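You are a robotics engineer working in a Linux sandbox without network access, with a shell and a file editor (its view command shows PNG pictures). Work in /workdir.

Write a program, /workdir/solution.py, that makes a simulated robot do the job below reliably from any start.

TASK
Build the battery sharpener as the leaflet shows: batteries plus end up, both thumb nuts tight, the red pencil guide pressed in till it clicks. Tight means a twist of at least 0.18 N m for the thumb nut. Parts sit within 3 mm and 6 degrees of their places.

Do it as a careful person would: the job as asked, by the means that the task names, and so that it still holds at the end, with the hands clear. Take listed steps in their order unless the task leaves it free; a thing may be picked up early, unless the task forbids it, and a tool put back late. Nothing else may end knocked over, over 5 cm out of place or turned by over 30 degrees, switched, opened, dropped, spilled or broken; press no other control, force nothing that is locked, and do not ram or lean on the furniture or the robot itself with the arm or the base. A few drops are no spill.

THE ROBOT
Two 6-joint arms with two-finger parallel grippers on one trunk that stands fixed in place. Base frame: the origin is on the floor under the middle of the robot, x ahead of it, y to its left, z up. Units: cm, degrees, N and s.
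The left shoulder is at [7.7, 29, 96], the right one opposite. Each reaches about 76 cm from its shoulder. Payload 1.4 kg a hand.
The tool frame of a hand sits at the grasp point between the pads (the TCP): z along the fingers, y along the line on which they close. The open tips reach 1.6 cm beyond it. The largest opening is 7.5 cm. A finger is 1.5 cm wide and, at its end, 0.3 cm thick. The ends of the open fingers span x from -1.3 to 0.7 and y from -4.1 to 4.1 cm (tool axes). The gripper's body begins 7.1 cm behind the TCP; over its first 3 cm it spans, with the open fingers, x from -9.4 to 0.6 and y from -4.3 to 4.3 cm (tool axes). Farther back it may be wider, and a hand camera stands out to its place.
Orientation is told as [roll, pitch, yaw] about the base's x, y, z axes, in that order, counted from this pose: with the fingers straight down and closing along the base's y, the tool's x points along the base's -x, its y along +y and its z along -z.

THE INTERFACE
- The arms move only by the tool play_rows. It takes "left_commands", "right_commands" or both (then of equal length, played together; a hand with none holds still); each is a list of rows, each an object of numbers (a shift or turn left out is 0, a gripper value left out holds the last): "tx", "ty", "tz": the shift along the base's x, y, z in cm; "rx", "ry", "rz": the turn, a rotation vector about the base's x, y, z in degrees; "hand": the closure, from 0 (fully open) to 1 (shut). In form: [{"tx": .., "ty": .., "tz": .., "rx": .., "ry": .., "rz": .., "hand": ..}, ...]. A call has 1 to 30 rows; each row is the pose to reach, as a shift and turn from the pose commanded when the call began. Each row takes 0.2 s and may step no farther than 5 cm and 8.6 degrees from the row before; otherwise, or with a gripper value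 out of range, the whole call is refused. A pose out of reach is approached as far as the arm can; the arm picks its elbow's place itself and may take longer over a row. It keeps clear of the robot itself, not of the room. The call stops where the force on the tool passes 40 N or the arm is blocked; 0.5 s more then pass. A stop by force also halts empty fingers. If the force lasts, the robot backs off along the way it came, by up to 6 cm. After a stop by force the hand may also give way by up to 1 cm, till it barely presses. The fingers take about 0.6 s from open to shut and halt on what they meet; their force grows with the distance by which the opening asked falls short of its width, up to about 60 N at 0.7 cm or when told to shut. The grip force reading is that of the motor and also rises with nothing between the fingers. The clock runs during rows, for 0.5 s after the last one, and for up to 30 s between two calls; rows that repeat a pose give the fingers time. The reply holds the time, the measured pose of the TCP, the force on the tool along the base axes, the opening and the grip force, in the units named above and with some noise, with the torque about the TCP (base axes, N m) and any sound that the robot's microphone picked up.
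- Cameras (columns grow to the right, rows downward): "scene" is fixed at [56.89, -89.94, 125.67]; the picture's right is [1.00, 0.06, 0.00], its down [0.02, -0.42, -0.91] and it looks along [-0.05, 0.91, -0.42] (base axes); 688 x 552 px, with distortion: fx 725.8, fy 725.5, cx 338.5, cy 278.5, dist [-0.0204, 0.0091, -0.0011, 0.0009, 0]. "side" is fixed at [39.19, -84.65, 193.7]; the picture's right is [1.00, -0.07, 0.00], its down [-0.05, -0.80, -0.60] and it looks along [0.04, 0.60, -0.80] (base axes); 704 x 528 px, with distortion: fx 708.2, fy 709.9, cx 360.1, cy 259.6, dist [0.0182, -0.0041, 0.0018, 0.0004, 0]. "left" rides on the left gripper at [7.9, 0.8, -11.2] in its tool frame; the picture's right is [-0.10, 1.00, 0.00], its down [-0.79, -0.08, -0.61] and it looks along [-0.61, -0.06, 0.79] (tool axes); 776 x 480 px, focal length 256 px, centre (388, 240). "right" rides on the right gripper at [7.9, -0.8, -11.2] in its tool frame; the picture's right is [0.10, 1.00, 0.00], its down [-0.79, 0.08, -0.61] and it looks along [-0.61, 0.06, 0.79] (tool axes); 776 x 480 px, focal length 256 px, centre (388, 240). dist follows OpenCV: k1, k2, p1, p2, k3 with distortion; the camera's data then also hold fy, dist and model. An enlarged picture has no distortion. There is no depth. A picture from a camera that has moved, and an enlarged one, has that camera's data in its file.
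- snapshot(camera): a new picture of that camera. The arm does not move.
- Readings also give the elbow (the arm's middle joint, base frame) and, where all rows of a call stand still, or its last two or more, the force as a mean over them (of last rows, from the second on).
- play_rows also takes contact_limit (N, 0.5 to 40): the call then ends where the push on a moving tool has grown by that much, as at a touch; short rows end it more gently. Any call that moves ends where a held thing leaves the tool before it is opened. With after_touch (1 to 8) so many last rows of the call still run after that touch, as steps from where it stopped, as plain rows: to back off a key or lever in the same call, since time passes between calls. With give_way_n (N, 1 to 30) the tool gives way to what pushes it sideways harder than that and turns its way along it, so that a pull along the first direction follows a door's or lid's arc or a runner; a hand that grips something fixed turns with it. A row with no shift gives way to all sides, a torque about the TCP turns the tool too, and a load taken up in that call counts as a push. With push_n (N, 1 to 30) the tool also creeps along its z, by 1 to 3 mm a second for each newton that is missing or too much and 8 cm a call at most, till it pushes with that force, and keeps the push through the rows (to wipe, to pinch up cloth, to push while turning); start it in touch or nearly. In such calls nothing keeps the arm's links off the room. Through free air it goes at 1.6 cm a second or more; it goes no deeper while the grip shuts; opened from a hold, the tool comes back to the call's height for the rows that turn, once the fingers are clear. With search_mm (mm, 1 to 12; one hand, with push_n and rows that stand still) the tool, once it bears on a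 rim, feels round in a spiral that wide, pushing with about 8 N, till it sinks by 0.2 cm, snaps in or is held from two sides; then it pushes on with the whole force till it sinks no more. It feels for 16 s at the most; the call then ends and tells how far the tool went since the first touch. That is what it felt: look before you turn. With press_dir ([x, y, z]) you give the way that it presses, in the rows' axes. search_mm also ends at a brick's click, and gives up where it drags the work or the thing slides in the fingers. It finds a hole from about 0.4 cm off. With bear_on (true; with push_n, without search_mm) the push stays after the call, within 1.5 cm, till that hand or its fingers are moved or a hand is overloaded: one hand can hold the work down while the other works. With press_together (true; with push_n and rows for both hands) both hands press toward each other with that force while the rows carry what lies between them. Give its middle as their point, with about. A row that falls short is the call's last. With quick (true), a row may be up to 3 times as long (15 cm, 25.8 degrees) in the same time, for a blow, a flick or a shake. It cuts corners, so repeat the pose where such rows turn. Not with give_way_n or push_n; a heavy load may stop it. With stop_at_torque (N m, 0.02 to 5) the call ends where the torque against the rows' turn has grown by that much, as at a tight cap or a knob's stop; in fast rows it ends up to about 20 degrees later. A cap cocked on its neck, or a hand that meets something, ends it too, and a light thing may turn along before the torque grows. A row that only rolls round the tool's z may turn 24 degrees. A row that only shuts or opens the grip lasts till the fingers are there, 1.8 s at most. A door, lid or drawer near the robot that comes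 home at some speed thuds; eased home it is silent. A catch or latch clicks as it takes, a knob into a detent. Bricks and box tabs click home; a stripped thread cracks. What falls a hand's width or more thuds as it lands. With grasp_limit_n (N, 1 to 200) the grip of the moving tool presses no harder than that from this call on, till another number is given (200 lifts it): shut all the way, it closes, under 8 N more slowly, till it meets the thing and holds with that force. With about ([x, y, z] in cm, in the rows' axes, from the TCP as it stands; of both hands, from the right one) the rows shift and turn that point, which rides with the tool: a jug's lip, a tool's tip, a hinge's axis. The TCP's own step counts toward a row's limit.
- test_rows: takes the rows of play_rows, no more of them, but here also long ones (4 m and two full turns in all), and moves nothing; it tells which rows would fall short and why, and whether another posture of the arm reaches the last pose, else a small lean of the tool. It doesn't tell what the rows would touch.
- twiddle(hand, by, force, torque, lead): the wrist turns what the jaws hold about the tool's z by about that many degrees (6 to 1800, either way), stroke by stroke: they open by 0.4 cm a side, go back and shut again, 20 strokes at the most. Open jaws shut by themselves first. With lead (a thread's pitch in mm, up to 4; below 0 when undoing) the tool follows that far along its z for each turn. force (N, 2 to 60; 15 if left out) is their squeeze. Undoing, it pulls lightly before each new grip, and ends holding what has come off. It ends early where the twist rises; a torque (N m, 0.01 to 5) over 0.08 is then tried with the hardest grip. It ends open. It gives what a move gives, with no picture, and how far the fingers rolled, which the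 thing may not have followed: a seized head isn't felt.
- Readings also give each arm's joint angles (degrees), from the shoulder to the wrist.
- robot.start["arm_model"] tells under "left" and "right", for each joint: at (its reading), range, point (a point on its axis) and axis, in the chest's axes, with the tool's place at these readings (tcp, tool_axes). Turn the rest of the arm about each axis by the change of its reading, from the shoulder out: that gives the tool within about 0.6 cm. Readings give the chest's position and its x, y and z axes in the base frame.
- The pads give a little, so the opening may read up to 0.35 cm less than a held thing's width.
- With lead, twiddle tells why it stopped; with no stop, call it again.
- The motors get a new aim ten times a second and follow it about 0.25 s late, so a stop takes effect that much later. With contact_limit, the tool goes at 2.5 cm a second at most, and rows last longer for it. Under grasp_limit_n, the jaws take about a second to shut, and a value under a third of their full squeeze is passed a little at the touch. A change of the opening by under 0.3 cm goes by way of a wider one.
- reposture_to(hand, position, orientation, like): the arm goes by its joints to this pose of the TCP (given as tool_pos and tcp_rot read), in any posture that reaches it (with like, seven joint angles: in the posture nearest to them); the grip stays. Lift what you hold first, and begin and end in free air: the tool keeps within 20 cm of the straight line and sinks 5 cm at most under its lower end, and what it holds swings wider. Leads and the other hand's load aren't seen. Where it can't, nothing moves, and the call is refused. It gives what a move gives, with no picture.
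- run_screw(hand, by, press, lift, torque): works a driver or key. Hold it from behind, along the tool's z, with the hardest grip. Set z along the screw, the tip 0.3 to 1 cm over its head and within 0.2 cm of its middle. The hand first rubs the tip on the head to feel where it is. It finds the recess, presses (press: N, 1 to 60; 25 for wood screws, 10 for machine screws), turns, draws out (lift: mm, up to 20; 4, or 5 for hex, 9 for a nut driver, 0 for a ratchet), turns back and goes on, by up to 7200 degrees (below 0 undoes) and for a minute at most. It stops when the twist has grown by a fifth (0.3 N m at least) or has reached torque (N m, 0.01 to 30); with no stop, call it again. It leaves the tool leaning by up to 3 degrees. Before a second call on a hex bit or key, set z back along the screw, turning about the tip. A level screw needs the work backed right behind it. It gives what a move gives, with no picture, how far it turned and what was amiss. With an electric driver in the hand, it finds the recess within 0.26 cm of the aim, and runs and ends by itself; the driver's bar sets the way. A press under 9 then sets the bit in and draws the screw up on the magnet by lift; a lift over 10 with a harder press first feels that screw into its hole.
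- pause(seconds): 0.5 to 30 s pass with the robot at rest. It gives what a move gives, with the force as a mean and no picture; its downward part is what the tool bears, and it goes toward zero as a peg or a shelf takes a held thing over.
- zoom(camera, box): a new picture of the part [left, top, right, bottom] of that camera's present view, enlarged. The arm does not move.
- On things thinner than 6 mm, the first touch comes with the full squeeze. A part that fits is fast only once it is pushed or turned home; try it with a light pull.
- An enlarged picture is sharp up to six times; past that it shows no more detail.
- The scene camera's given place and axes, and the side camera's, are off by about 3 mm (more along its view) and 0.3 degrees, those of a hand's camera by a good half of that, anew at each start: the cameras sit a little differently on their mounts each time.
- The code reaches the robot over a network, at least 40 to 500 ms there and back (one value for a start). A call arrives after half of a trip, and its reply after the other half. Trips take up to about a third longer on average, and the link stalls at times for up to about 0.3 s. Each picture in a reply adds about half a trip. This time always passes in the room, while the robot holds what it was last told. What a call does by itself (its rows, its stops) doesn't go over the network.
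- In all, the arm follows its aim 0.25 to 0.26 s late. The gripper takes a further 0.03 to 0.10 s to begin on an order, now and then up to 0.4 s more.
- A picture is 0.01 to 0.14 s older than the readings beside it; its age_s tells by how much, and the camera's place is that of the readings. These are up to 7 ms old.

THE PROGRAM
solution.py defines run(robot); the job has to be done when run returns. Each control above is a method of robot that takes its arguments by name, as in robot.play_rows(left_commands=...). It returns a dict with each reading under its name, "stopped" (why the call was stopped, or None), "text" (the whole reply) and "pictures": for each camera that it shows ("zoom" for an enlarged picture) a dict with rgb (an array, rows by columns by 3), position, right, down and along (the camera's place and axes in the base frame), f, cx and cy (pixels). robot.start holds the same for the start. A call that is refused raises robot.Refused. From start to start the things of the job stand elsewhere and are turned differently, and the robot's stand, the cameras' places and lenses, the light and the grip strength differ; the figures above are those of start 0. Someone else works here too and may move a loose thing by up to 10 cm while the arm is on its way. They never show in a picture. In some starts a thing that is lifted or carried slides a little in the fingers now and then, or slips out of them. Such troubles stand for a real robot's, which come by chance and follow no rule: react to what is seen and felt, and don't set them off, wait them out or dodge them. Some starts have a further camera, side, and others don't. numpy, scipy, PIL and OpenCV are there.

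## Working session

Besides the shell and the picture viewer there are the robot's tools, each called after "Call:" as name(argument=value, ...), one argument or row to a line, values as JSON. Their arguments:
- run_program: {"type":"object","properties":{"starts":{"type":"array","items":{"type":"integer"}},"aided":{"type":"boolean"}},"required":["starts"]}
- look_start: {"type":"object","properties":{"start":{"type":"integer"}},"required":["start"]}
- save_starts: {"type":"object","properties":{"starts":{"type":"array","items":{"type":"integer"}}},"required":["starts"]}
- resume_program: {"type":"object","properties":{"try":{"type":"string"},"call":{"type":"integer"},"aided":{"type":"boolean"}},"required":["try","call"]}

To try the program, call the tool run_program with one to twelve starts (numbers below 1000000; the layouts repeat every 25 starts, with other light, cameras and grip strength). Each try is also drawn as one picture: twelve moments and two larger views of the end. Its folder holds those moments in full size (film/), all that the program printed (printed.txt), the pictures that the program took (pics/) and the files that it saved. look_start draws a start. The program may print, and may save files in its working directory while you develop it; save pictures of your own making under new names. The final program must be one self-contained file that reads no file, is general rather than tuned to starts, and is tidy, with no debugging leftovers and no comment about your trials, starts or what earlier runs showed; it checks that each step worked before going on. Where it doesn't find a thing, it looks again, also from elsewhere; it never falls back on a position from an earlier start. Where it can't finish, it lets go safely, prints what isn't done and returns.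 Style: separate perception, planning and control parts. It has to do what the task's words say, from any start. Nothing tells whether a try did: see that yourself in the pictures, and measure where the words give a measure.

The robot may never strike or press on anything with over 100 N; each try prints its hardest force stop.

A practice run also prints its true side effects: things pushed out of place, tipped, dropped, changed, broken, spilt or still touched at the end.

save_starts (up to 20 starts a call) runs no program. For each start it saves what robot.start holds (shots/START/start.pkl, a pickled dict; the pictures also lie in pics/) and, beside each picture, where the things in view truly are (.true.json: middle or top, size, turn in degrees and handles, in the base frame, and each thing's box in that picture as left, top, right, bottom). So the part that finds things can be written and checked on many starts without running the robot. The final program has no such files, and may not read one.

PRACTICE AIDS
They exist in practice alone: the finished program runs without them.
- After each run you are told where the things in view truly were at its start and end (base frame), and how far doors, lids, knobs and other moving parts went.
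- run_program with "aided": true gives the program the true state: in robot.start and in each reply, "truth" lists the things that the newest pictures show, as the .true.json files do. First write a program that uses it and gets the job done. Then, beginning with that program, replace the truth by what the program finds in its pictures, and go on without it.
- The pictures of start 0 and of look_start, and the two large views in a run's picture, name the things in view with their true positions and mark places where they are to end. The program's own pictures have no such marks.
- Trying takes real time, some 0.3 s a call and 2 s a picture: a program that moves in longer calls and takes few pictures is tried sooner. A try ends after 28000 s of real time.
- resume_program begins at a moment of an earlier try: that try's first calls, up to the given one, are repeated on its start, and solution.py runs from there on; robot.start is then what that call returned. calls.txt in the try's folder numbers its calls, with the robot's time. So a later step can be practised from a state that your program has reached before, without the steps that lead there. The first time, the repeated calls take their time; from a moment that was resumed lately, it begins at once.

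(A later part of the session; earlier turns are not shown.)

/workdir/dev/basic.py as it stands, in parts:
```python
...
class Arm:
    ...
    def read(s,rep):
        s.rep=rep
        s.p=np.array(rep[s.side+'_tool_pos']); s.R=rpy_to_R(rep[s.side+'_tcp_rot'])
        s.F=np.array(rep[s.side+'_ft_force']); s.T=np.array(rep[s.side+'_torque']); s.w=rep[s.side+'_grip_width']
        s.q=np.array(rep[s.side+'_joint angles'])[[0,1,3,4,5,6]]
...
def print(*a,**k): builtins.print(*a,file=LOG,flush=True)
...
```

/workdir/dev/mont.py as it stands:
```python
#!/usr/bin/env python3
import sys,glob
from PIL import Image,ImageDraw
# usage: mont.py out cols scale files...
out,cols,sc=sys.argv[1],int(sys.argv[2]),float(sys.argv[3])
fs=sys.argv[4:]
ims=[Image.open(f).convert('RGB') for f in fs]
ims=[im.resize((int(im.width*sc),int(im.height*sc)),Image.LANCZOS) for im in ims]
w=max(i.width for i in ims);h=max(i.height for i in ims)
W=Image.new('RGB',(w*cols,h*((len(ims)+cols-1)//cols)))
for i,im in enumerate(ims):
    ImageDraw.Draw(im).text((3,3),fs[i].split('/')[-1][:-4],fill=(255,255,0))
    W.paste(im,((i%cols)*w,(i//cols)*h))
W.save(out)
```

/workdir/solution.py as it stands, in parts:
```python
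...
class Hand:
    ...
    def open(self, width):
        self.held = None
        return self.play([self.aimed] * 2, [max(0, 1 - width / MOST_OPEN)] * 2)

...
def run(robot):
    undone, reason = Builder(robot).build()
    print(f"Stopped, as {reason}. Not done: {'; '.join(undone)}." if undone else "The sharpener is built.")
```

Call:
run_program(
  starts=[201,214,215,217,223],
)

```text
start 201: the program ran to its end; ended at 2561 s after 1246 calls; force stops 0; side effects: none; picture: runs/033_start201/film.png
truly, at the start (base frame, cm): sharpener base middle [46.4, -1.6, 80.0], turned -113.0 degrees; drive gear middle [52.3, 20.4, 75.7], turned -170.0 degrees; idler gear middle [62.8, 22.7, 74.8], turned -109.0 degrees; spacer middle [65.9, 2.2, 75.0], turned -140.0 degrees; spacer middle [55.8, 8.6, 75.0], turned -161.0 degrees; spacer middle [66.0, 18.5, 75.0], turned -132.0 degrees; gear deck middle [74.9, 10.6, 74.9], turned -153.0 degrees; motor middle [80.9, 24.1, 77.8], turned -102.0 degrees; cutter head middle [30.0, 3.1, 77.0], turned -101.0 degrees; shavings cup middle [23.4, -5.4, 76.7], turned -130.0 degrees; ring gear middle [23.5, -18.6, 74.7], turned -123.0 degrees; battery middle [47.8, -17.6, 76.5], turned -111.0 degrees; battery middle [34.5, -9.5, 76.5], turned -128.0 degrees; sharpener hood middle [38.0, -34.9, 79.4], turned -119.0 degrees; thumb nut middle [31.9, -20.1, 74.7], turned -100.0 degrees; thumb nut middle [21.4, -32.3, 74.7], turned -125.0 degrees
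truly, at the end (base frame, cm): sharpener base middle [46.4, -1.7, 80.0], turned -113.0 degrees; spacer middle [42.1, -2.5, 76.6], turned -134.0 degrees; spacer middle [49.5, 5.9, 76.6], turned 117.0 degrees; gear deck middle [47.4, 0.7, 78.5], turned -113.0 degrees; motor middle [45.8, -3.1, 79.0], turned -123.0 degrees; cutter head middle [48.1, 2.4, 81.4], turned -85.0 degrees; shavings cup middle [48.2, 2.3, 80.7], turned -63.0 degrees; ring gear middle [48.3, 2.3, 83.5], turned -86.0 degrees; battery middle [45.8, -8.6, 78.1], turned -103.0 degrees; battery middle [41.8, -6.9, 78.1], turned -91.0 degrees; sharpener hood middle [46.4, -1.7, 81.0], turned -113.0 degrees; thumb nut middle [48.8, -5.3, 85.6], turned -123.0 degrees; thumb nut middle [42.1, -2.5, 85.6], turned -104.0 degrees; pencil guide middle [48.1, 2.3, 86.5], turned -143.0 degrees; socket switch middle [53.1, -65.1, 101.7], turned to -7.0 degrees (shut -7.0, open 7.0); second socket switch middle [51.0, -67.2, 101.7], turned to 7.0 degrees (shut -7.0, open 7.0)
truly, parts that move: socket switch turns from -7 (shut) to 7 (open) degrees: -7 at the start, -7 to -7 on the way, -7 at the end; second socket switch turns from -7 (shut) to 7 (open) degrees: 7 at the start, 7 to 7 on the way, 7 at the end
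The sharpener is built.

start 214: the program ran to its end; ended at 1805 s after 948 calls; force stops 0; side effects: none; picture: runs/033_start214/film.png
truly, at the start (base frame, cm): sharpener base middle [48.5, -3.4, 80.0], turned -84.0 degrees; drive gear middle [37.9, 9.0, 75.7], turned -75.0 degrees; idler gear middle [44.7, 28.7, 74.8], turned -105.0 degrees; spacer middle [44.4, 10.2, 75.0], turned -103.0 degrees; spacer middle [48.7, 19.5, 75.0], turned -86.0 degrees; spacer middle [43.3, 16.6, 75.0], turned -93.0 degrees; gear deck middle [59.0, 18.3, 74.9], turned -99.0 degrees; motor middle [56.7, 35.5, 77.8], turned -71.0 degrees; cutter head middle [43.7, -19.3, 77.0], turned -103.0 degrees; shavings cup middle [35.7, -22.3, 76.7], turned -116.0 degrees; ring gear middle [37.4, -38.0, 74.7], turned -80.0 degrees; battery middle [61.0, -12.3, 76.5], turned -97.0 degrees; battery middle [51.7, -28.9, 76.5], turned -63.0 degrees; sharpener hood middle [62.3, -29.1, 79.4], turned -88.0 degrees; thumb nut middle [48.3, -34.0, 74.7], turned -116.0 degrees; thumb nut middle [49.9, -43.5, 74.7], turned -109.0 degrees
truly, at the end (base frame, cm): sharpener base middle [44.3, -4.5, 80.0], turned -88.0 degrees; spacer middle [40.8, -7.0, 76.6], turned -93.0 degrees; spacer middle [48.0, -6.8, 76.6], turned -131.0 degrees; gear deck middle [44.2, -1.9, 78.5], turned -89.0 degrees; motor middle [44.3, -6.0, 79.0], turned -40.0 degrees; cutter head middle [44.2, 0.0, 81.4], turned -81.0 degrees; shavings cup middle [44.3, 0.0, 80.7], turned -84.0 degrees; ring gear middle [44.4, 0.0, 83.5], turned -39.0 degrees; battery middle [46.7, -11.0, 78.1], turned -55.0 degrees; battery middle [42.4, -11.2, 78.1], turned 39.0 degrees; sharpener hood middle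 [44.3, -4.5, 81.0], turned -89.0 degrees; thumb nut middle [48.0, -6.7, 85.6], turned -97.0 degrees; thumb nut middle [40.8, -7.0, 85.6], turned -81.0 degrees; pencil guide middle [44.3, -0.1, 86.5], turned -103.0 degrees; door lever middle [18.9, 77.2, 102.1], turned to -0.0 degrees (shut 0.0, open 40.0); motor rest middle [56.7, 35.5, 75.4], turned -71.0 degrees
truly, parts that move: door lever turns from 0 (shut) to 40 (open) degrees: -0 at the start, -0 to -0 on the way, -0 at the end
The sharpener is built.

start 215: the program ran to its end; ended at 1682 s after 894 calls; force stops 0; side effects: none; picture: runs/033_start215/film.png
truly, at the start (base frame, cm): sharpener base middle [58.0, 5.5, 80.0], turned -88.0 degrees; drive gear middle [41.5, 13.8, 75.7], turned -70.0 degrees; idler gear middle [40.7, 28.0, 74.8], turned -70.0 degrees; spacer middle [50.9, 24.0, 75.0], turned -59.0 degrees; spacer middle [51.2, 18.3, 75.0], turned -110.0 degrees; spacer middle [54.3, 27.5, 75.0], turned -112.0 degrees; gear deck middle [65.8, 27.9, 74.9], turned -96.0 degrees; motor middle [52.8, 39.6, 77.8], turned -58.0 degrees; cutter head middle [49.3, -11.9, 77.0], turned -99.0 degrees; shavings cup middle [39.0, -22.6, 76.7], turned -91.0 degrees; ring gear middle [39.8, -33.6, 74.7], turned -72.0 degrees; battery middle [54.7, -15.3, 76.5], turned -112.0 degrees; battery middle [53.7, -20.3, 76.5], turned -91.0 degrees; sharpener hood middle [65.5, -22.7, 79.4], turned -86.0 degrees; thumb nut middle [55.6, -26.4, 74.7], turned -73.0 degrees; thumb nut middle [56.1, -37.7, 74.7], turned -98.0 degrees
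truly, at the end (base frame, cm): sharpener base middle [47.3, 3.3, 80.0], turned -110.0 degrees; drive gear middle [48.7, 7.4, 77.3], turned -79.0 degrees; idler gear middle [47.4, 3.7, 76.4], turned 0.0 degrees; spacer middle [43.0, 2.2, 76.6], turned -68.0 degrees; spacer middle [50.0, 11.0, 76.6], turned 170.0 degrees; spacer middle [49.8, -0.2, 76.6], turned -129.0 degrees; gear deck middle [48.1, 5.7, 78.5], turned -110.0 degrees; motor middle [46.8, 1.8, 79.0], turned -90.0 degrees; cutter head middle [48.8, 7.4, 81.4], turned -69.0 degrees; shavings cup middle [48.8, 7.4, 80.7], turned -50.0 degrees; ring gear middle [48.7, 7.3, 83.5], turned -21.0 degrees; battery middle [43.0, -2.2, 78.1], turned -41.0 degrees; battery middle [47.1, -3.7, 78.1], turned -30.0 degrees; sharpener hood middle [47.2, 3.2, 81.0], turned -109.0 degrees; thumb nut middle [49.8, -0.2, 85.6], turned -76.0 degrees; thumb nut middle [43.1, 2.2, 85.6], turned -74.0 degrees
The sharpener is built.

start 217: the program ran to its end; ended at 1999 s after 968 calls; force stops 0; side effects: none; picture: runs/033_start217/film.png
truly, at the start (base frame, cm): sharpener base middle [59.1, -0.3, 80.0], turned -94.0 degrees; drive gear middle [43.9, 16.7, 75.7], turned -95.0 degrees; idler gear middle [50.9, 24.4, 74.8], turned -101.0 degrees; spacer middle [55.9, 16.5, 75.0], turned -100.0 degrees; spacer middle [68.6, 13.1, 75.0], turned -126.0 degrees; spacer middle [59.4, 22.1, 75.0], turned -71.0 degrees; gear deck middle [68.6, 25.1, 74.9], turned -90.0 degrees; motor middle [56.4, 33.6, 77.8], turned -79.0 degrees; cutter head middle [40.4, -21.7, 77.0], turned -72.0 degrees; shavings cup middle [46.6, -24.5, 76.7], turned -86.0 degrees; ring gear middle [41.9, -33.8,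 74.7], turned -111.0 degrees; battery middle [56.0, -17.4, 76.5], turned -118.0 degrees; battery middle [54.6, -23.1, 76.5], turned -114.0 degrees; sharpener hood middle [66.2, -26.8, 79.4], turned -79.0 degrees; thumb nut middle [52.9, -31.4, 74.7], turned -97.0 degrees; thumb nut middle [56.7, -42.0, 74.7], turned -100.0 degrees
truly, at the end (base frame, cm): sharpener base middle [46.0, -1.8, 80.0], turned -88.0 degrees; drive gear middle [45.9, 2.6, 77.3], turned -83.0 degrees; idler gear middle [46.0, -1.3, 76.4], turned 21.0 degrees; spacer middle [49.7, -4.1, 76.6], turned -170.0 degrees; spacer middle [42.4, -4.3, 76.6], turned -104.0 degrees; spacer middle [45.8, 6.4, 76.6], turned -139.0 degrees; gear deck middle [45.9, 0.8, 78.5], turned -88.0 degrees; motor middle [46.0, -3.2, 79.0], turned -78.0 degrees; cutter head middle [45.8, 2.6, 81.4], turned -27.0 degrees; shavings cup middle [45.9, 2.5, 80.7], turned -45.0 degrees; ring gear middle [45.9, 2.6, 83.5], turned -60.0 degrees; battery middle [44.0, -8.5, 78.1], turned 4.0 degrees; battery middle [48.4, -8.3, 78.1], turned -52.0 degrees; sharpener hood middle [46.0, -1.7, 81.0], turned -88.0 degrees; thumb nut middle [42.5, -4.3, 85.6], turned -86.0 degrees; thumb nut middle [49.7, -4.1, 85.6], turned -77.0 degrees
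The sharpener is built.

start 223: the program ran to its end; ended at 1775 s after 960 calls; force stops 0; side effects: none; picture: runs/033_start223/film.png
truly, at the start (base frame, cm): sharpener base middle [49.9, -2.2, 80.0], turned -68.0 degrees; drive gear middle [40.6, 12.8, 75.7], turned -83.0 degrees; idler gear middle [33.2, 10.5, 74.8], turned -78.0 degrees; spacer middle [55.6, 18.9, 75.0], turned -73.0 degrees; spacer middle [38.9, 19.0, 75.0], turned -70.0 degrees; spacer middle [41.0, 28.1, 75.0], turned -115.0 degrees; gear deck middle [63.6, 24.6, 74.9], turned -92.0 degrees; motor middle [47.3, 33.6, 77.8], turned -92.0 degrees; cutter head middle [33.3, -20.5, 77.0], turned -81.0 degrees; shavings cup middle [35.5, -30.4, 76.7], turned -80.0 degrees; ring gear middle [37.3, -38.6, 74.7], turned -77.0 degrees; battery middle [43.8, -19.3, 76.5], turned -102.0 degrees; battery middle [47.5, -24.2, 76.5], turned -71.0 degrees; sharpener hood middle [60.8, -30.3, 79.4], turned -76.0 degrees; thumb nut middle [48.2, -29.0, 74.7], turned -92.0 degrees; thumb nut middle [48.6, -42.5, 74.7], turned -64.0 degrees
truly, at the end (base frame, cm): sharpener base middle [41.1, -1.2, 80.0], turned -90.0 degrees; spacer middle [37.5, -3.7, 76.6], turned -78.0 degrees; spacer middle [41.1, 7.0, 76.6], turned -126.0 degrees; gear deck middle [41.1, 1.3, 78.5], turned -90.0 degrees; motor middle [41.2, -2.8, 79.0], turned -119.0 degrees; cutter head middle [41.1, 3.1, 81.4], turned -60.0 degrees; shavings cup middle [41.0, 3.0, 80.7], turned -30.0 degrees; ring gear middle [41.0, 3.0, 83.5], turned -16.0 degrees; battery middle [43.4, -7.8, 78.1], turned -41.0 degrees; battery middle [39.0, -7.8, 78.1], turned 19.0 degrees; sharpener hood middle [41.2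, -1.3, 81.0], turned -90.0 degrees; thumb nut middle [37.5, -3.6, 85.6], turned -74.0 degrees; thumb nut middle [44.7, -3.6, 85.6], turned -34.0 degrees; pencil guide middle [41.2, 3.1, 86.5], turned -114.0 degrees; motor rest middle [47.3, 33.6, 75.4], turned -92.0 degrees; door lever middle [18.9, 77.2, 102.1], turned to -0.0 degrees (shut 0.0, open 40.0)
truly, parts that move: door lever turns from 0 (shut) to 40 (open) degrees: -0 at the start, -0 to -0 on the way, -0 at the end
The sharpener is built.
```

```bash
cd /workdir; python3 - <<'E'
import glob,json,re,subprocess,os
last=[]
for r in sorted(glob.glob('runs/03[23]_*')):
    fs=sorted(glob.glob(r+'/pics/*.png'),key=lambda f:int(os.path.basename(f).split('_')[0]))
    calls=[l.split() for l in open(r+'/calls.txt')]
    snaps=[(int(c[0]),float(c[1])) for c in calls if c[-1]=='snapshot']
    print(r,open(r+'/solution.py').read()==open('solution.py').read(),'scene pics',[os.path.basename(f)[:-10] for f in fs if 'scene' in f],'snapshots after 220 s',[s for s in snaps if s[1]>220])
    os.system('cp %s /tmp/end_%s.png'%(fs[-1],r[-3:]));last.append('/tmp/end_%s.png'%r[-3:])
subprocess.run(['python3','dev/mont.py','/tmp/ends.png','4','0.5',*last])
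E
```

```text
runs/032_start202 True scene pics ['000', '006', '485'] snapshots after 220 s [(439, 940.8), (440, 941.3), (441, 941.8), (442, 942.3), (445, 949.4), (448, 958.2)]
runs/032_start207 True scene pics ['000', '006', '733'] snapshots after 220 s [(680, 1305.3), (681, 1305.6), (682, 1305.9), (683, 1306.1), (686, 1313.2), (689, 1319.5), (695, 1336.3), (699, 1342.6), (703, 1350.9)]
runs/032_start209 True scene pics ['000', '006', '611'] snapshots after 220 s [(561, 1077.6), (562, 1077.9), (563, 1078.1), (564, 1078.3), (567, 1083.7), (570, 1092.6)]
runs/032_start212 True scene pics ['000', '006'] snapshots after 220 s []
runs/032_start219 True scene pics ['000', '006'] snapshots after 220 s []
runs/033_start201 True scene pics ['000', '006', '403', '432', '719', '783'] snapshots after 220 s [(359, 845.5), (360, 845.6), (361, 845.7), (362, 845.8), (365, 852.9), (368, 858.5), (387, 921.1), (388, 921.2), (389, 921.4), (390, 921.5), (393, 927.8), (396, 933.9), (666, 1443.4), (667, 1443.5), (668, 1443.6), (669, 1443.7), (672, 1449.5), (675, 1455.2), (681, 1470.8), (685, 1477.2), (689, 1483.4), (729, 1568.1), (730, 1568.2), (731, 1568.3), (732, 1568.4), (735, 1573.3), (738, 1581.8), (744, 1600.8), (748, 1606.0), (752, 1614.4)]
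runs/033_start214 True scene pics ['000', '006', '099', '411'] snapshots after 220 s [(83, 227.2), (86, 233.0), (369, 729.5), (370, 729.6), (371, 729.7), (372, 729.8), (375, 736.1), (378, 741.6)]
runs/033_start215 True scene pics ['000', '006'] snapshots after 220 s []
runs/033_start217 True scene pics ['000', '006', '211'] snapshots after 220 s [(179, 401.0), (180, 401.3), (181, 401.6), (182, 401.9), (185, 407.6), (188, 416.0), (194, 435.8), (198, 442.7), (202, 449.4)]
runs/033_start223 True scene pics ['000', '006', '494'] snapshots after 220 s [(449, 825.6), (450, 825.7), (451, 825.8), (452, 825.9), (455, 832.5), (458, 838.5), (464, 855.9), (468, 862.2), (472, 867.9)]
```

View /tmp/ends.png

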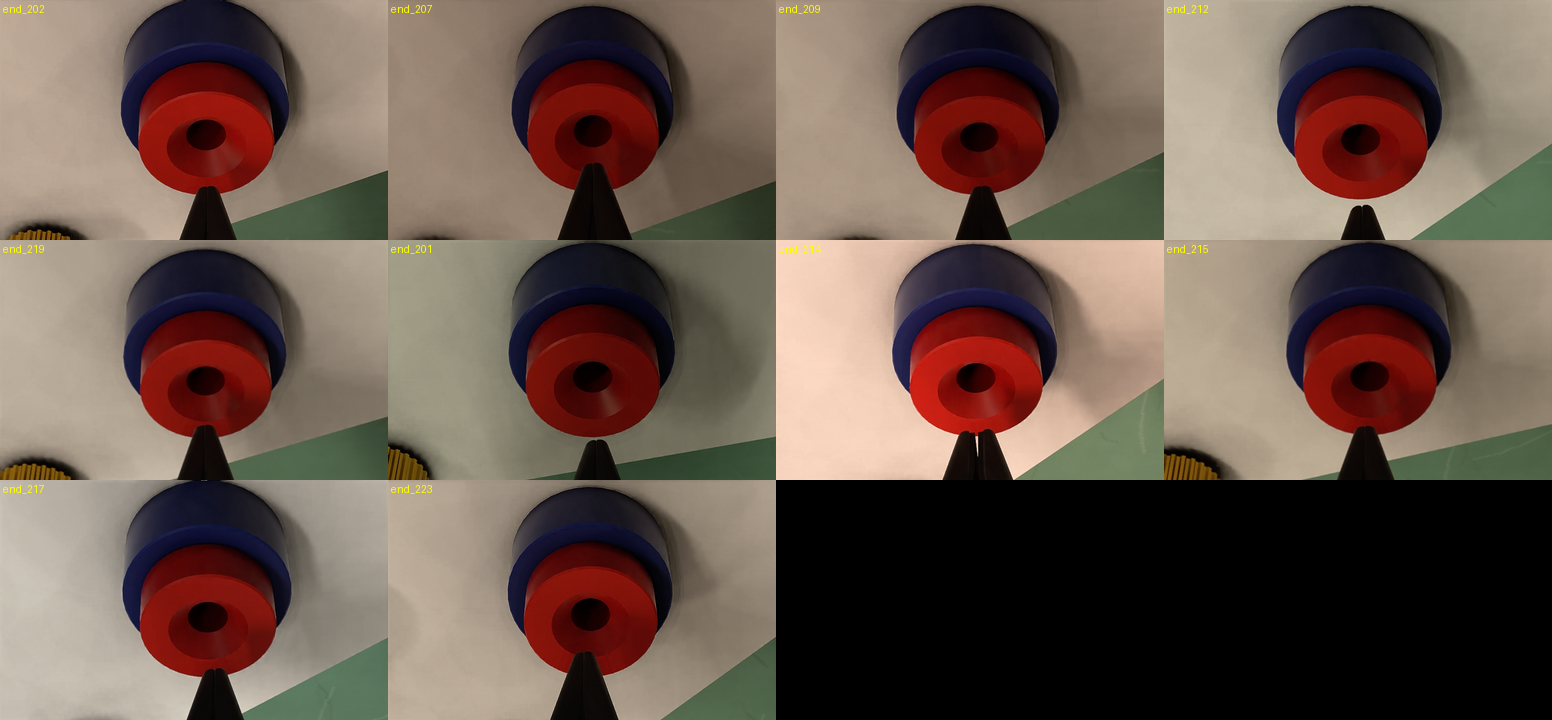

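```bash
cd /workdir; python3 - <<'E'
import glob,json,re,subprocess,os
rows=[]
for r in sorted(glob.glob('runs/03[23]_*')):
    fs=sorted(glob.glob(r+'/pics/*.png'),key=lambda f:int(os.path.basename(f).split('_')[0]))
    for i,f in enumerate(fs):
        if 'scene' in f and int(os.path.basename(f).split('_')[0])>6:
            row=[]
            for g in fs[i-4:i+1]:
                o='/tmp/s%s_%s'%(r[-3:],os.path.basename(g));os.system('cp %s %s'%(g,o));row.append(o)
            rows.append(row)
print(len(rows))
subprocess.run(['python3','dev/mont.py','/tmp/sb1.png','5','0.42',*sum(rows[:6],[])])
subprocess.run(['python3','dev/mont.py','/tmp/sb2.png','5','0.42',*sum(rows[6:],[])])
E
```

```text
11
```

View /tmp/sb1.png

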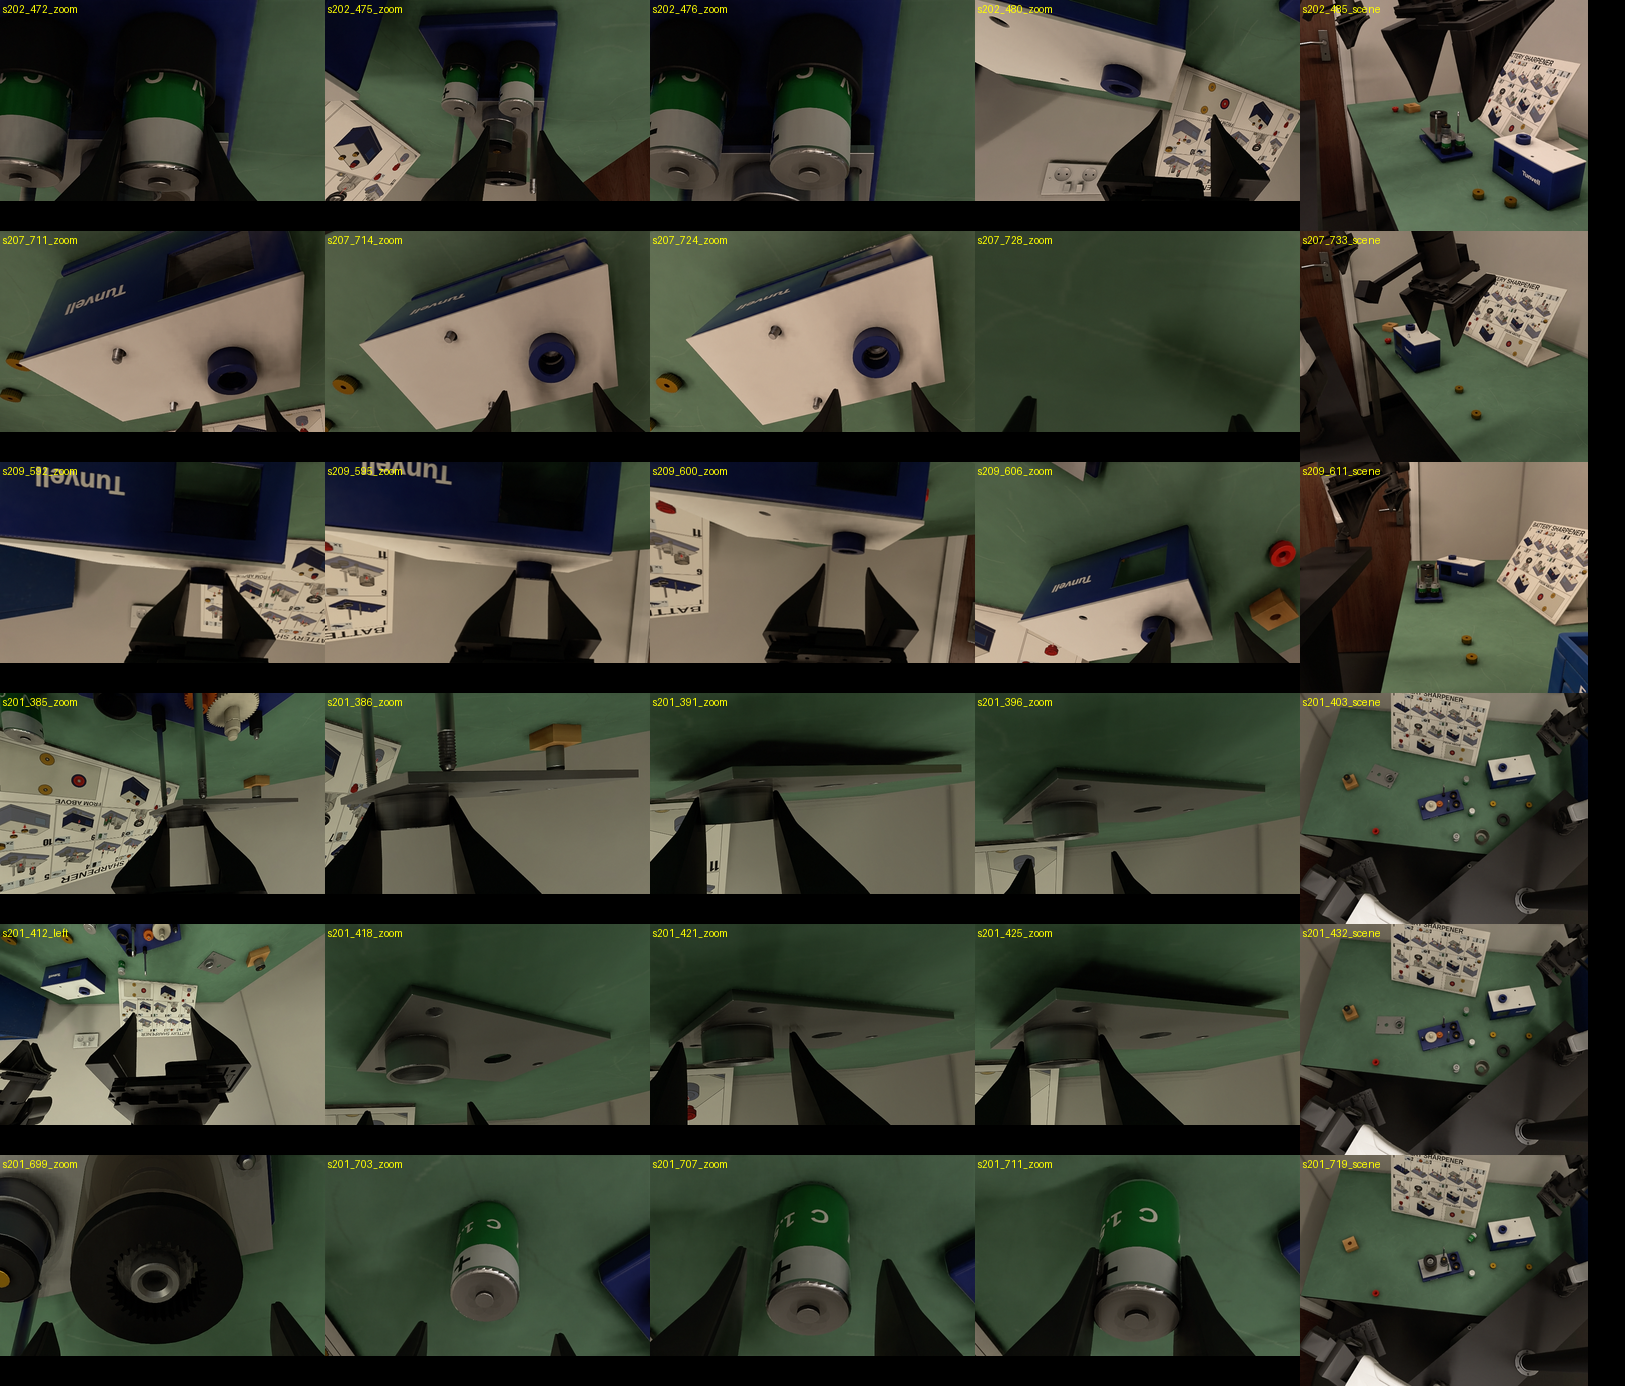

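View /tmp/sb2.png

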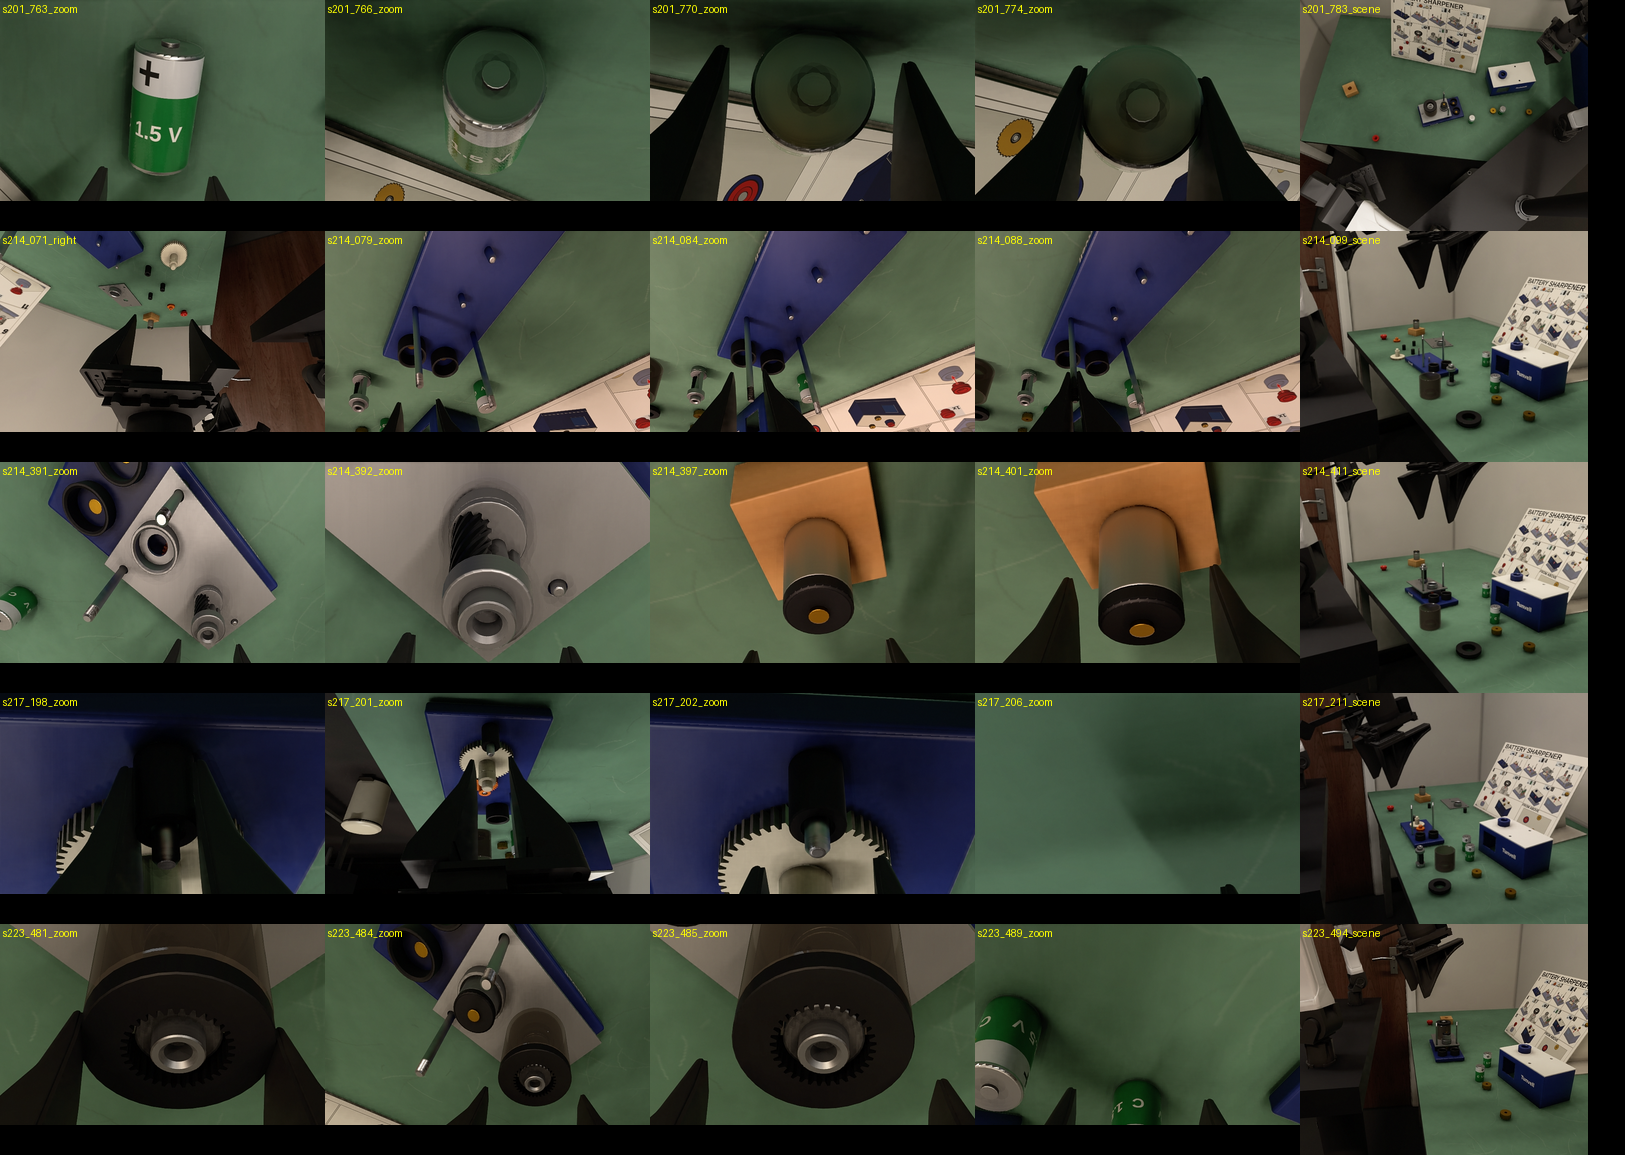

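```bash
cd /workdir; python3 - <<'E'
import glob,subprocess,os
n=lambda f:int(os.path.basename(f).split('_')[0])
fs=sorted(glob.glob('runs/033_start201/pics/*.png'),key=n)
sel=[f for f in fs if 805<n(f)<925]
print(len(sel))
subprocess.run(['python3','dev/mont.py','/tmp/b1.png','7','0.29',*sel[:49]])
E
sed -n 70,84p runs/033_start214/calls.txt; sed -n 355,370p runs/033_start214/calls.txt
```

```text
59
70 206.2 s play_rows
71 207.4 s play_rows
72 209.0 s play_rows
73 215.6 s play_rows
74 216.8 s play_rows
75 218.2 s play_rows
76 219.2 s play_rows
77 219.3 s snapshot
78 219.4 s snapshot
79 219.5 s snapshot
80 219.7 s snapshot
81 224.3 s play_rows
82 227.1 s play_rows
83 227.2 s snapshot
84 230.1 s play_rows
355 708.1 s zoom
356 709.1 s play_rows
357 711.5 s play_rows
358 712.5 s play_rows
359 712.6 s zoom
360 713.7 s play_rows
361 715.7 s play_rows
362 718.4 s play_rows
363 719.6 s play_rows
364 720.8 s play_rows
365 722.3 s play_rows
366 726.3 s play_rows
367 727.7 s play_rows
368 729.4 s play_rows
369 729.5 s snapshot
370 729.6 s snapshot
```

View /tmp/b1.png

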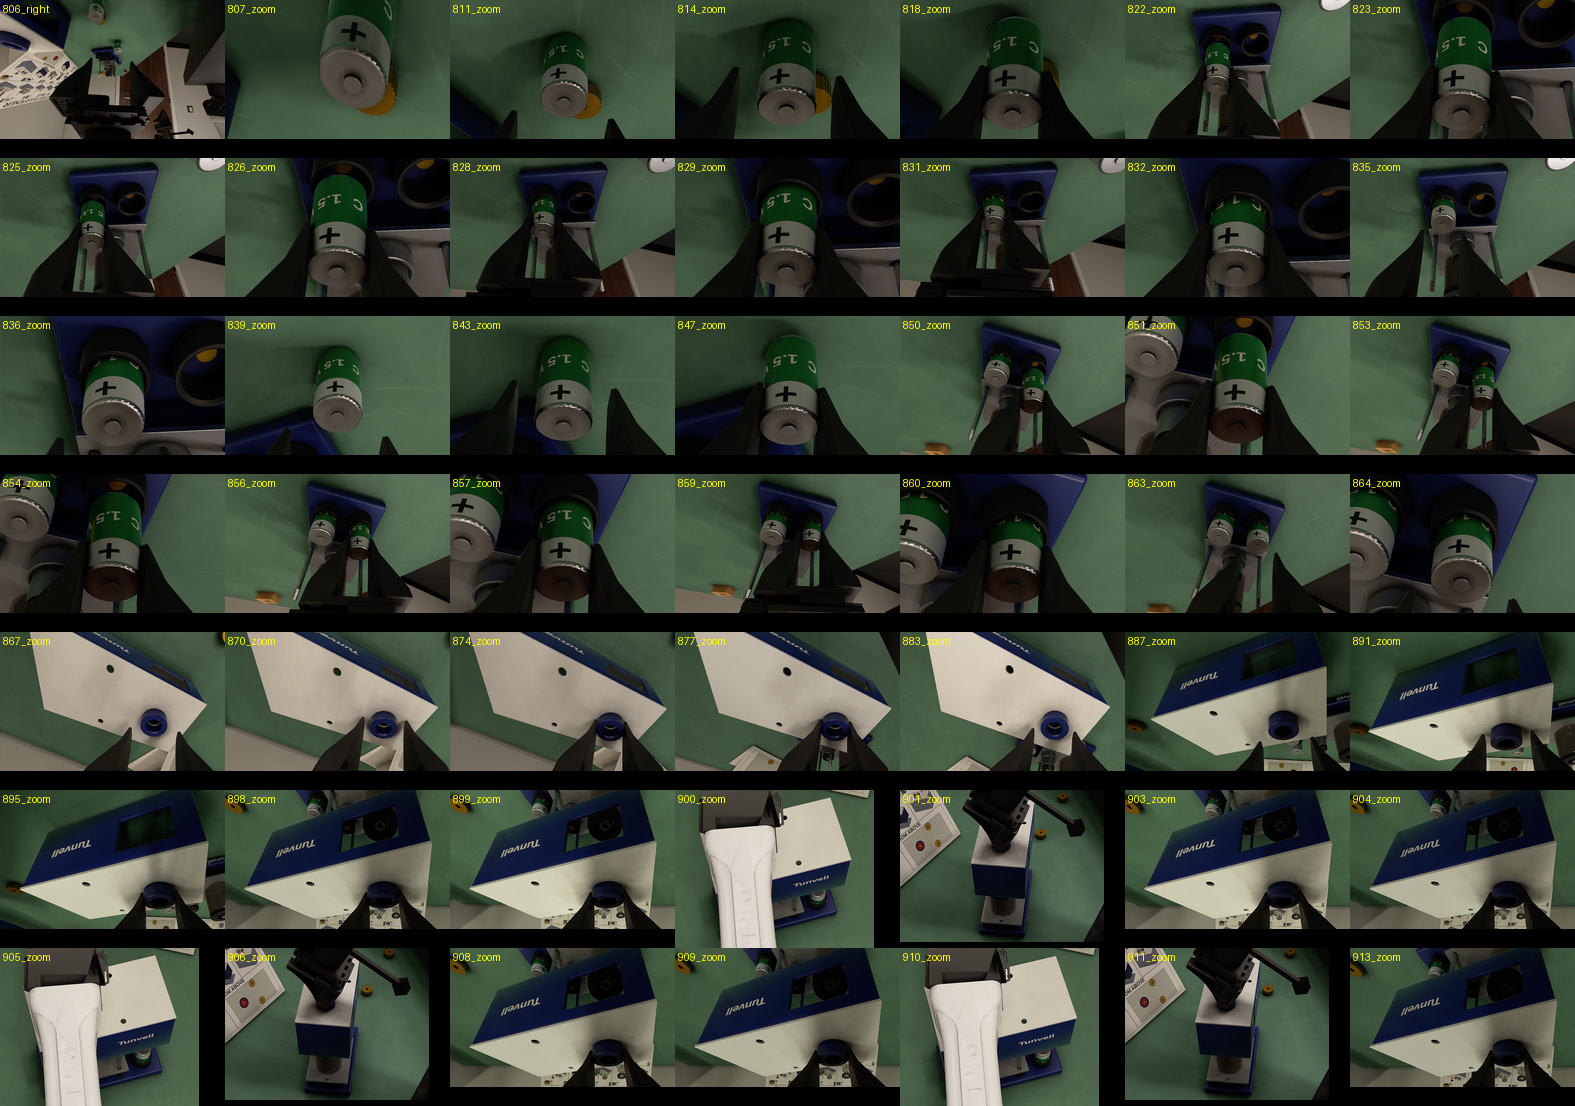

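```bash
cd /workdir; cp solution.py /tmp/final_solution.py; md5sum solution.py; python3 - <<'E'
import glob,subprocess,os,cv2,numpy as np
n=lambda f:int(os.path.basename(f).split('_')[0])
out=[]
for r in sorted(glob.glob('runs/03[23]_*')):
    fs=sorted(glob.glob(r+'/pics/*_zoom.png'),key=n);best=None;nut=None
    for i,f in enumerate(fs):
        im=cv2.imread(f);h=cv2.cvtColor(cv2.resize(im,(97,60),interpolation=cv2.INTER_AREA),cv2.COLOR_BGR2HSV)
        g=((h[...,0]>45)&(h[...,0]<80)&(h[...,1]>215)&(h[...,2]>22)).mean()
        if g>0.025 and im.shape[1]==776: best=f
        b=((h[...,0]>10)&(h[...,0]<28)&(h[...,1]>170)&(h[...,2]>30))[10:50,28:68].mean()
        if b>0.4: nut=i
    o='/tmp/bat_%s.png'%r[-3:];os.system('cp %s %s'%(best,o));out.append(o)
    if r.endswith('215'):
        calls=[l.split() for l in open(r+'/calls.txt')];z=[c for c in calls if c[-1]=='zoom'];print(len(z),len(fs),fs[nut],z[nut])
        k=int(z[nut][0]);print(*[' '.join(c) for c in calls[k-2:k+10]],sep='\n')
subprocess.run(['python3','dev/mont.py','/tmp/bats.png','5','0.36',*out])
E
```

```text
a00d7ccf166264bb44b6c02c3b393b47  solution.py
327 327 runs/033_start215/pics/901_zoom.png ['842', '1602.5', 's', 'zoom']
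841 1602.4 s play_rows
842 1602.5 s zoom
843 1603.9 s play_rows
844 1605.3 s play_rows
845 1607.1 s play_rows
846 1610.8 s play_rows
847 1611.6 s play_rows
848 1612.8 s play_rows
849 1614.1 s play_rows
850 1623.0 s play_rows
851 1623.8 s play_rows
852 1625.0 s play_rowscp: cannot stat 'None': No such file or directory
cp: cannot stat 'None': No such file or directory
cp: cannot stat 'None': No such file or directory
Traceback (most recent call last):
  File "/workdir/dev/mont.py", line 7, in <module>
    ims=[Image.open(f).convert('RGB') for f in fs]
         ~~~~~~~~~~^^^
FileNotFoundError: [Errno 2] No such file or directory: '/tmp/bat_219.png'
```

View /tmp/bats.png

```text
The path /tmp/bats.png does not exist. Please provide a valid path.
```

```bash
cd /workdir; python3 - <<'E'
import glob,subprocess,os
from PIL import Image
n=lambda f:int(os.path.basename(f).split('_')[0])
out=[]
for r in sorted(glob.glob('runs/03[23]_*')):
    P={n(f):f for f in glob.glob(r+'/pics/*_zoom.png')};hand={k for k,f in P.items() if Image.open(f).width==776}
    pairs=sorted(k for k in hand if k+1 in hand)
    first=min(k for k in pairs if k+2 in P and k+2 not in hand)
    k=max(k for k in pairs if k<first)
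    o='/tmp/bat_%s.png'%r[-3:];os.system('cp %s %s'%(P[k],o));out.append(o)
subprocess.run(['python3','dev/mont.py','/tmp/bats.png','4','0.5',*out])
E
cat > solution.py <<'E'
def run(robot):
    side = min(("left", "right"), key=lambda s: robot.start[s + "_tool_pos"][2])
    def nuts():
        truth = robot.snapshot(camera=side)["truth"]
        return [(t.get("name"), t.get("middle"), t.get("turn", t.get("turned"))) if "name" in t else t for t in truth if "nut" in str(t) or "hood" in str(t)]
    print(side, robot.start[side + "_grip_width"], robot.start[side + "_torque"], nuts())
    r = robot.play_rows(**{side + "_commands": [{"tz": -0.3 * min(i + 1, 4)} for i in range(6)]})
    for i in range(14):
        r = robot.play_rows(**{side + "_commands": [{"rz": -0.5}, {"rz": -1.0}, {"rz": -1.0}]})
        print(i + 1, "yaw", r[side + "_tcp_rot"][2], "twist", r[side + "_torque"][2])
        if r[side + "_torque"][2] > 0.33:
            break
    print(nuts())
E
```

```text
(no output)
```

View /tmp/bats.png

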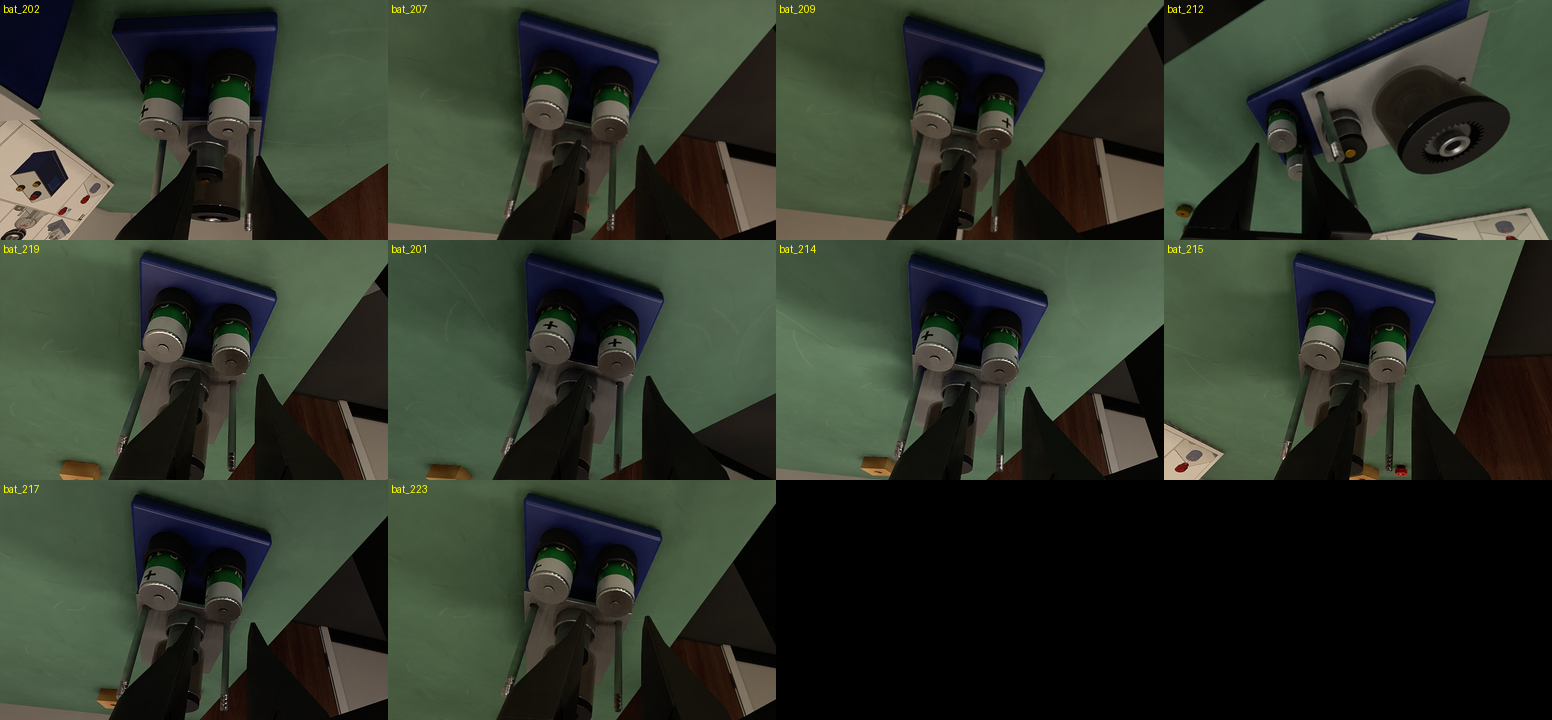

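Call:
resume_program(
  try="033_start215",
  call=847,
  aided=true,
)

```text
start 215: the program ran to its end; ended at 1618 s after 7 calls; force stops 0; side effects: bs nut is still touched; picture: runs/034_start215/film.png
truly, at the start (base frame, cm): sharpener base middle [58.0, 5.5, 80.0], turned -88.0 degrees; drive gear middle [41.5, 13.8, 75.7], turned -70.0 degrees; idler gear middle [40.7, 28.0, 74.8], turned -70.0 degrees; spacer middle [50.9, 24.0, 75.0], turned -59.0 degrees; spacer middle [51.2, 18.3, 75.0], turned -110.0 degrees; spacer middle [54.3, 27.5, 75.0], turned -112.0 degrees; gear deck middle [65.8, 27.9, 74.9], turned -96.0 degrees; motor middle [52.8, 39.6, 77.8], turned -58.0 degrees; cutter head middle [49.3, -11.9, 77.0], turned -99.0 degrees; shavings cup middle [39.0, -22.6, 76.7], turned -91.0 degrees; ring gear middle [39.8, -33.6, 74.7], turned -72.0 degrees; battery middle [54.7, -15.3, 76.5], turned -112.0 degrees; battery middle [53.7, -20.3, 76.5], turned -91.0 degrees; sharpener hood middle [65.5, -22.7, 79.4], turned -86.0 degrees; thumb nut middle [55.6, -26.4, 74.7], turned -73.0 degrees; thumb nut middle [56.1, -37.7, 74.7], turned -98.0 degrees
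truly, at the end (base frame, cm): sharpener base middle [47.3, 3.3, 80.0], turned -110.0 degrees; drive gear middle [48.7, 7.4, 77.3], turned -79.0 degrees; idler gear middle [47.4, 3.7, 76.4], turned 0.0 degrees; spacer middle [43.0, 2.2, 76.6], turned -68.0 degrees; spacer middle [50.0, 11.0, 76.6], turned 170.0 degrees; spacer middle [49.8, -0.2, 76.6], turned -129.0 degrees; gear deck middle [48.1, 5.7, 78.5], turned -110.0 degrees; motor middle [46.8, 1.8, 79.0], turned -90.0 degrees; cutter head middle [48.8, 7.4, 81.4], turned -69.0 degrees; shavings cup middle [48.8, 7.4, 80.7], turned -50.0 degrees; ring gear middle [48.7, 7.3, 83.5], turned -21.0 degrees; battery middle [43.0, -2.2, 78.1], turned -41.0 degrees; battery middle [47.1, -3.7, 78.1], turned -30.0 degrees; sharpener hood middle [47.2, 3.2, 81.0], turned -109.0 degrees; thumb nut middle [49.8, -0.2, 85.6], turned -76.0 degrees; thumb nut middle [43.1, 2.2, 85.6], turned -75.0 degrees
right 2.45 [-0.15, 0.43, -0.03] [('sharpener hood', None, None), ('thumb nut', None, None), ('thumb nut', None, None)]
1 yaw 114.8 twist 0.14
2 yaw 114.6 twist 0.19
3 yaw 114.3 twist 0.32
4 yaw 113.6 twist 0.39
[('sharpener hood', None, None), ('thumb nut', None, None), ('thumb nut', None, None)]
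```

```bash
cd /workdir; cp /tmp/final_solution.py solution.py; md5sum solution.py runs/033_start215/solution.py
```

```text
a00d7ccf166264bb44b6c02c3b393b47  solution.py
a00d7ccf166264bb44b6c02c3b393b47  runs/033_start215/solution.py
```

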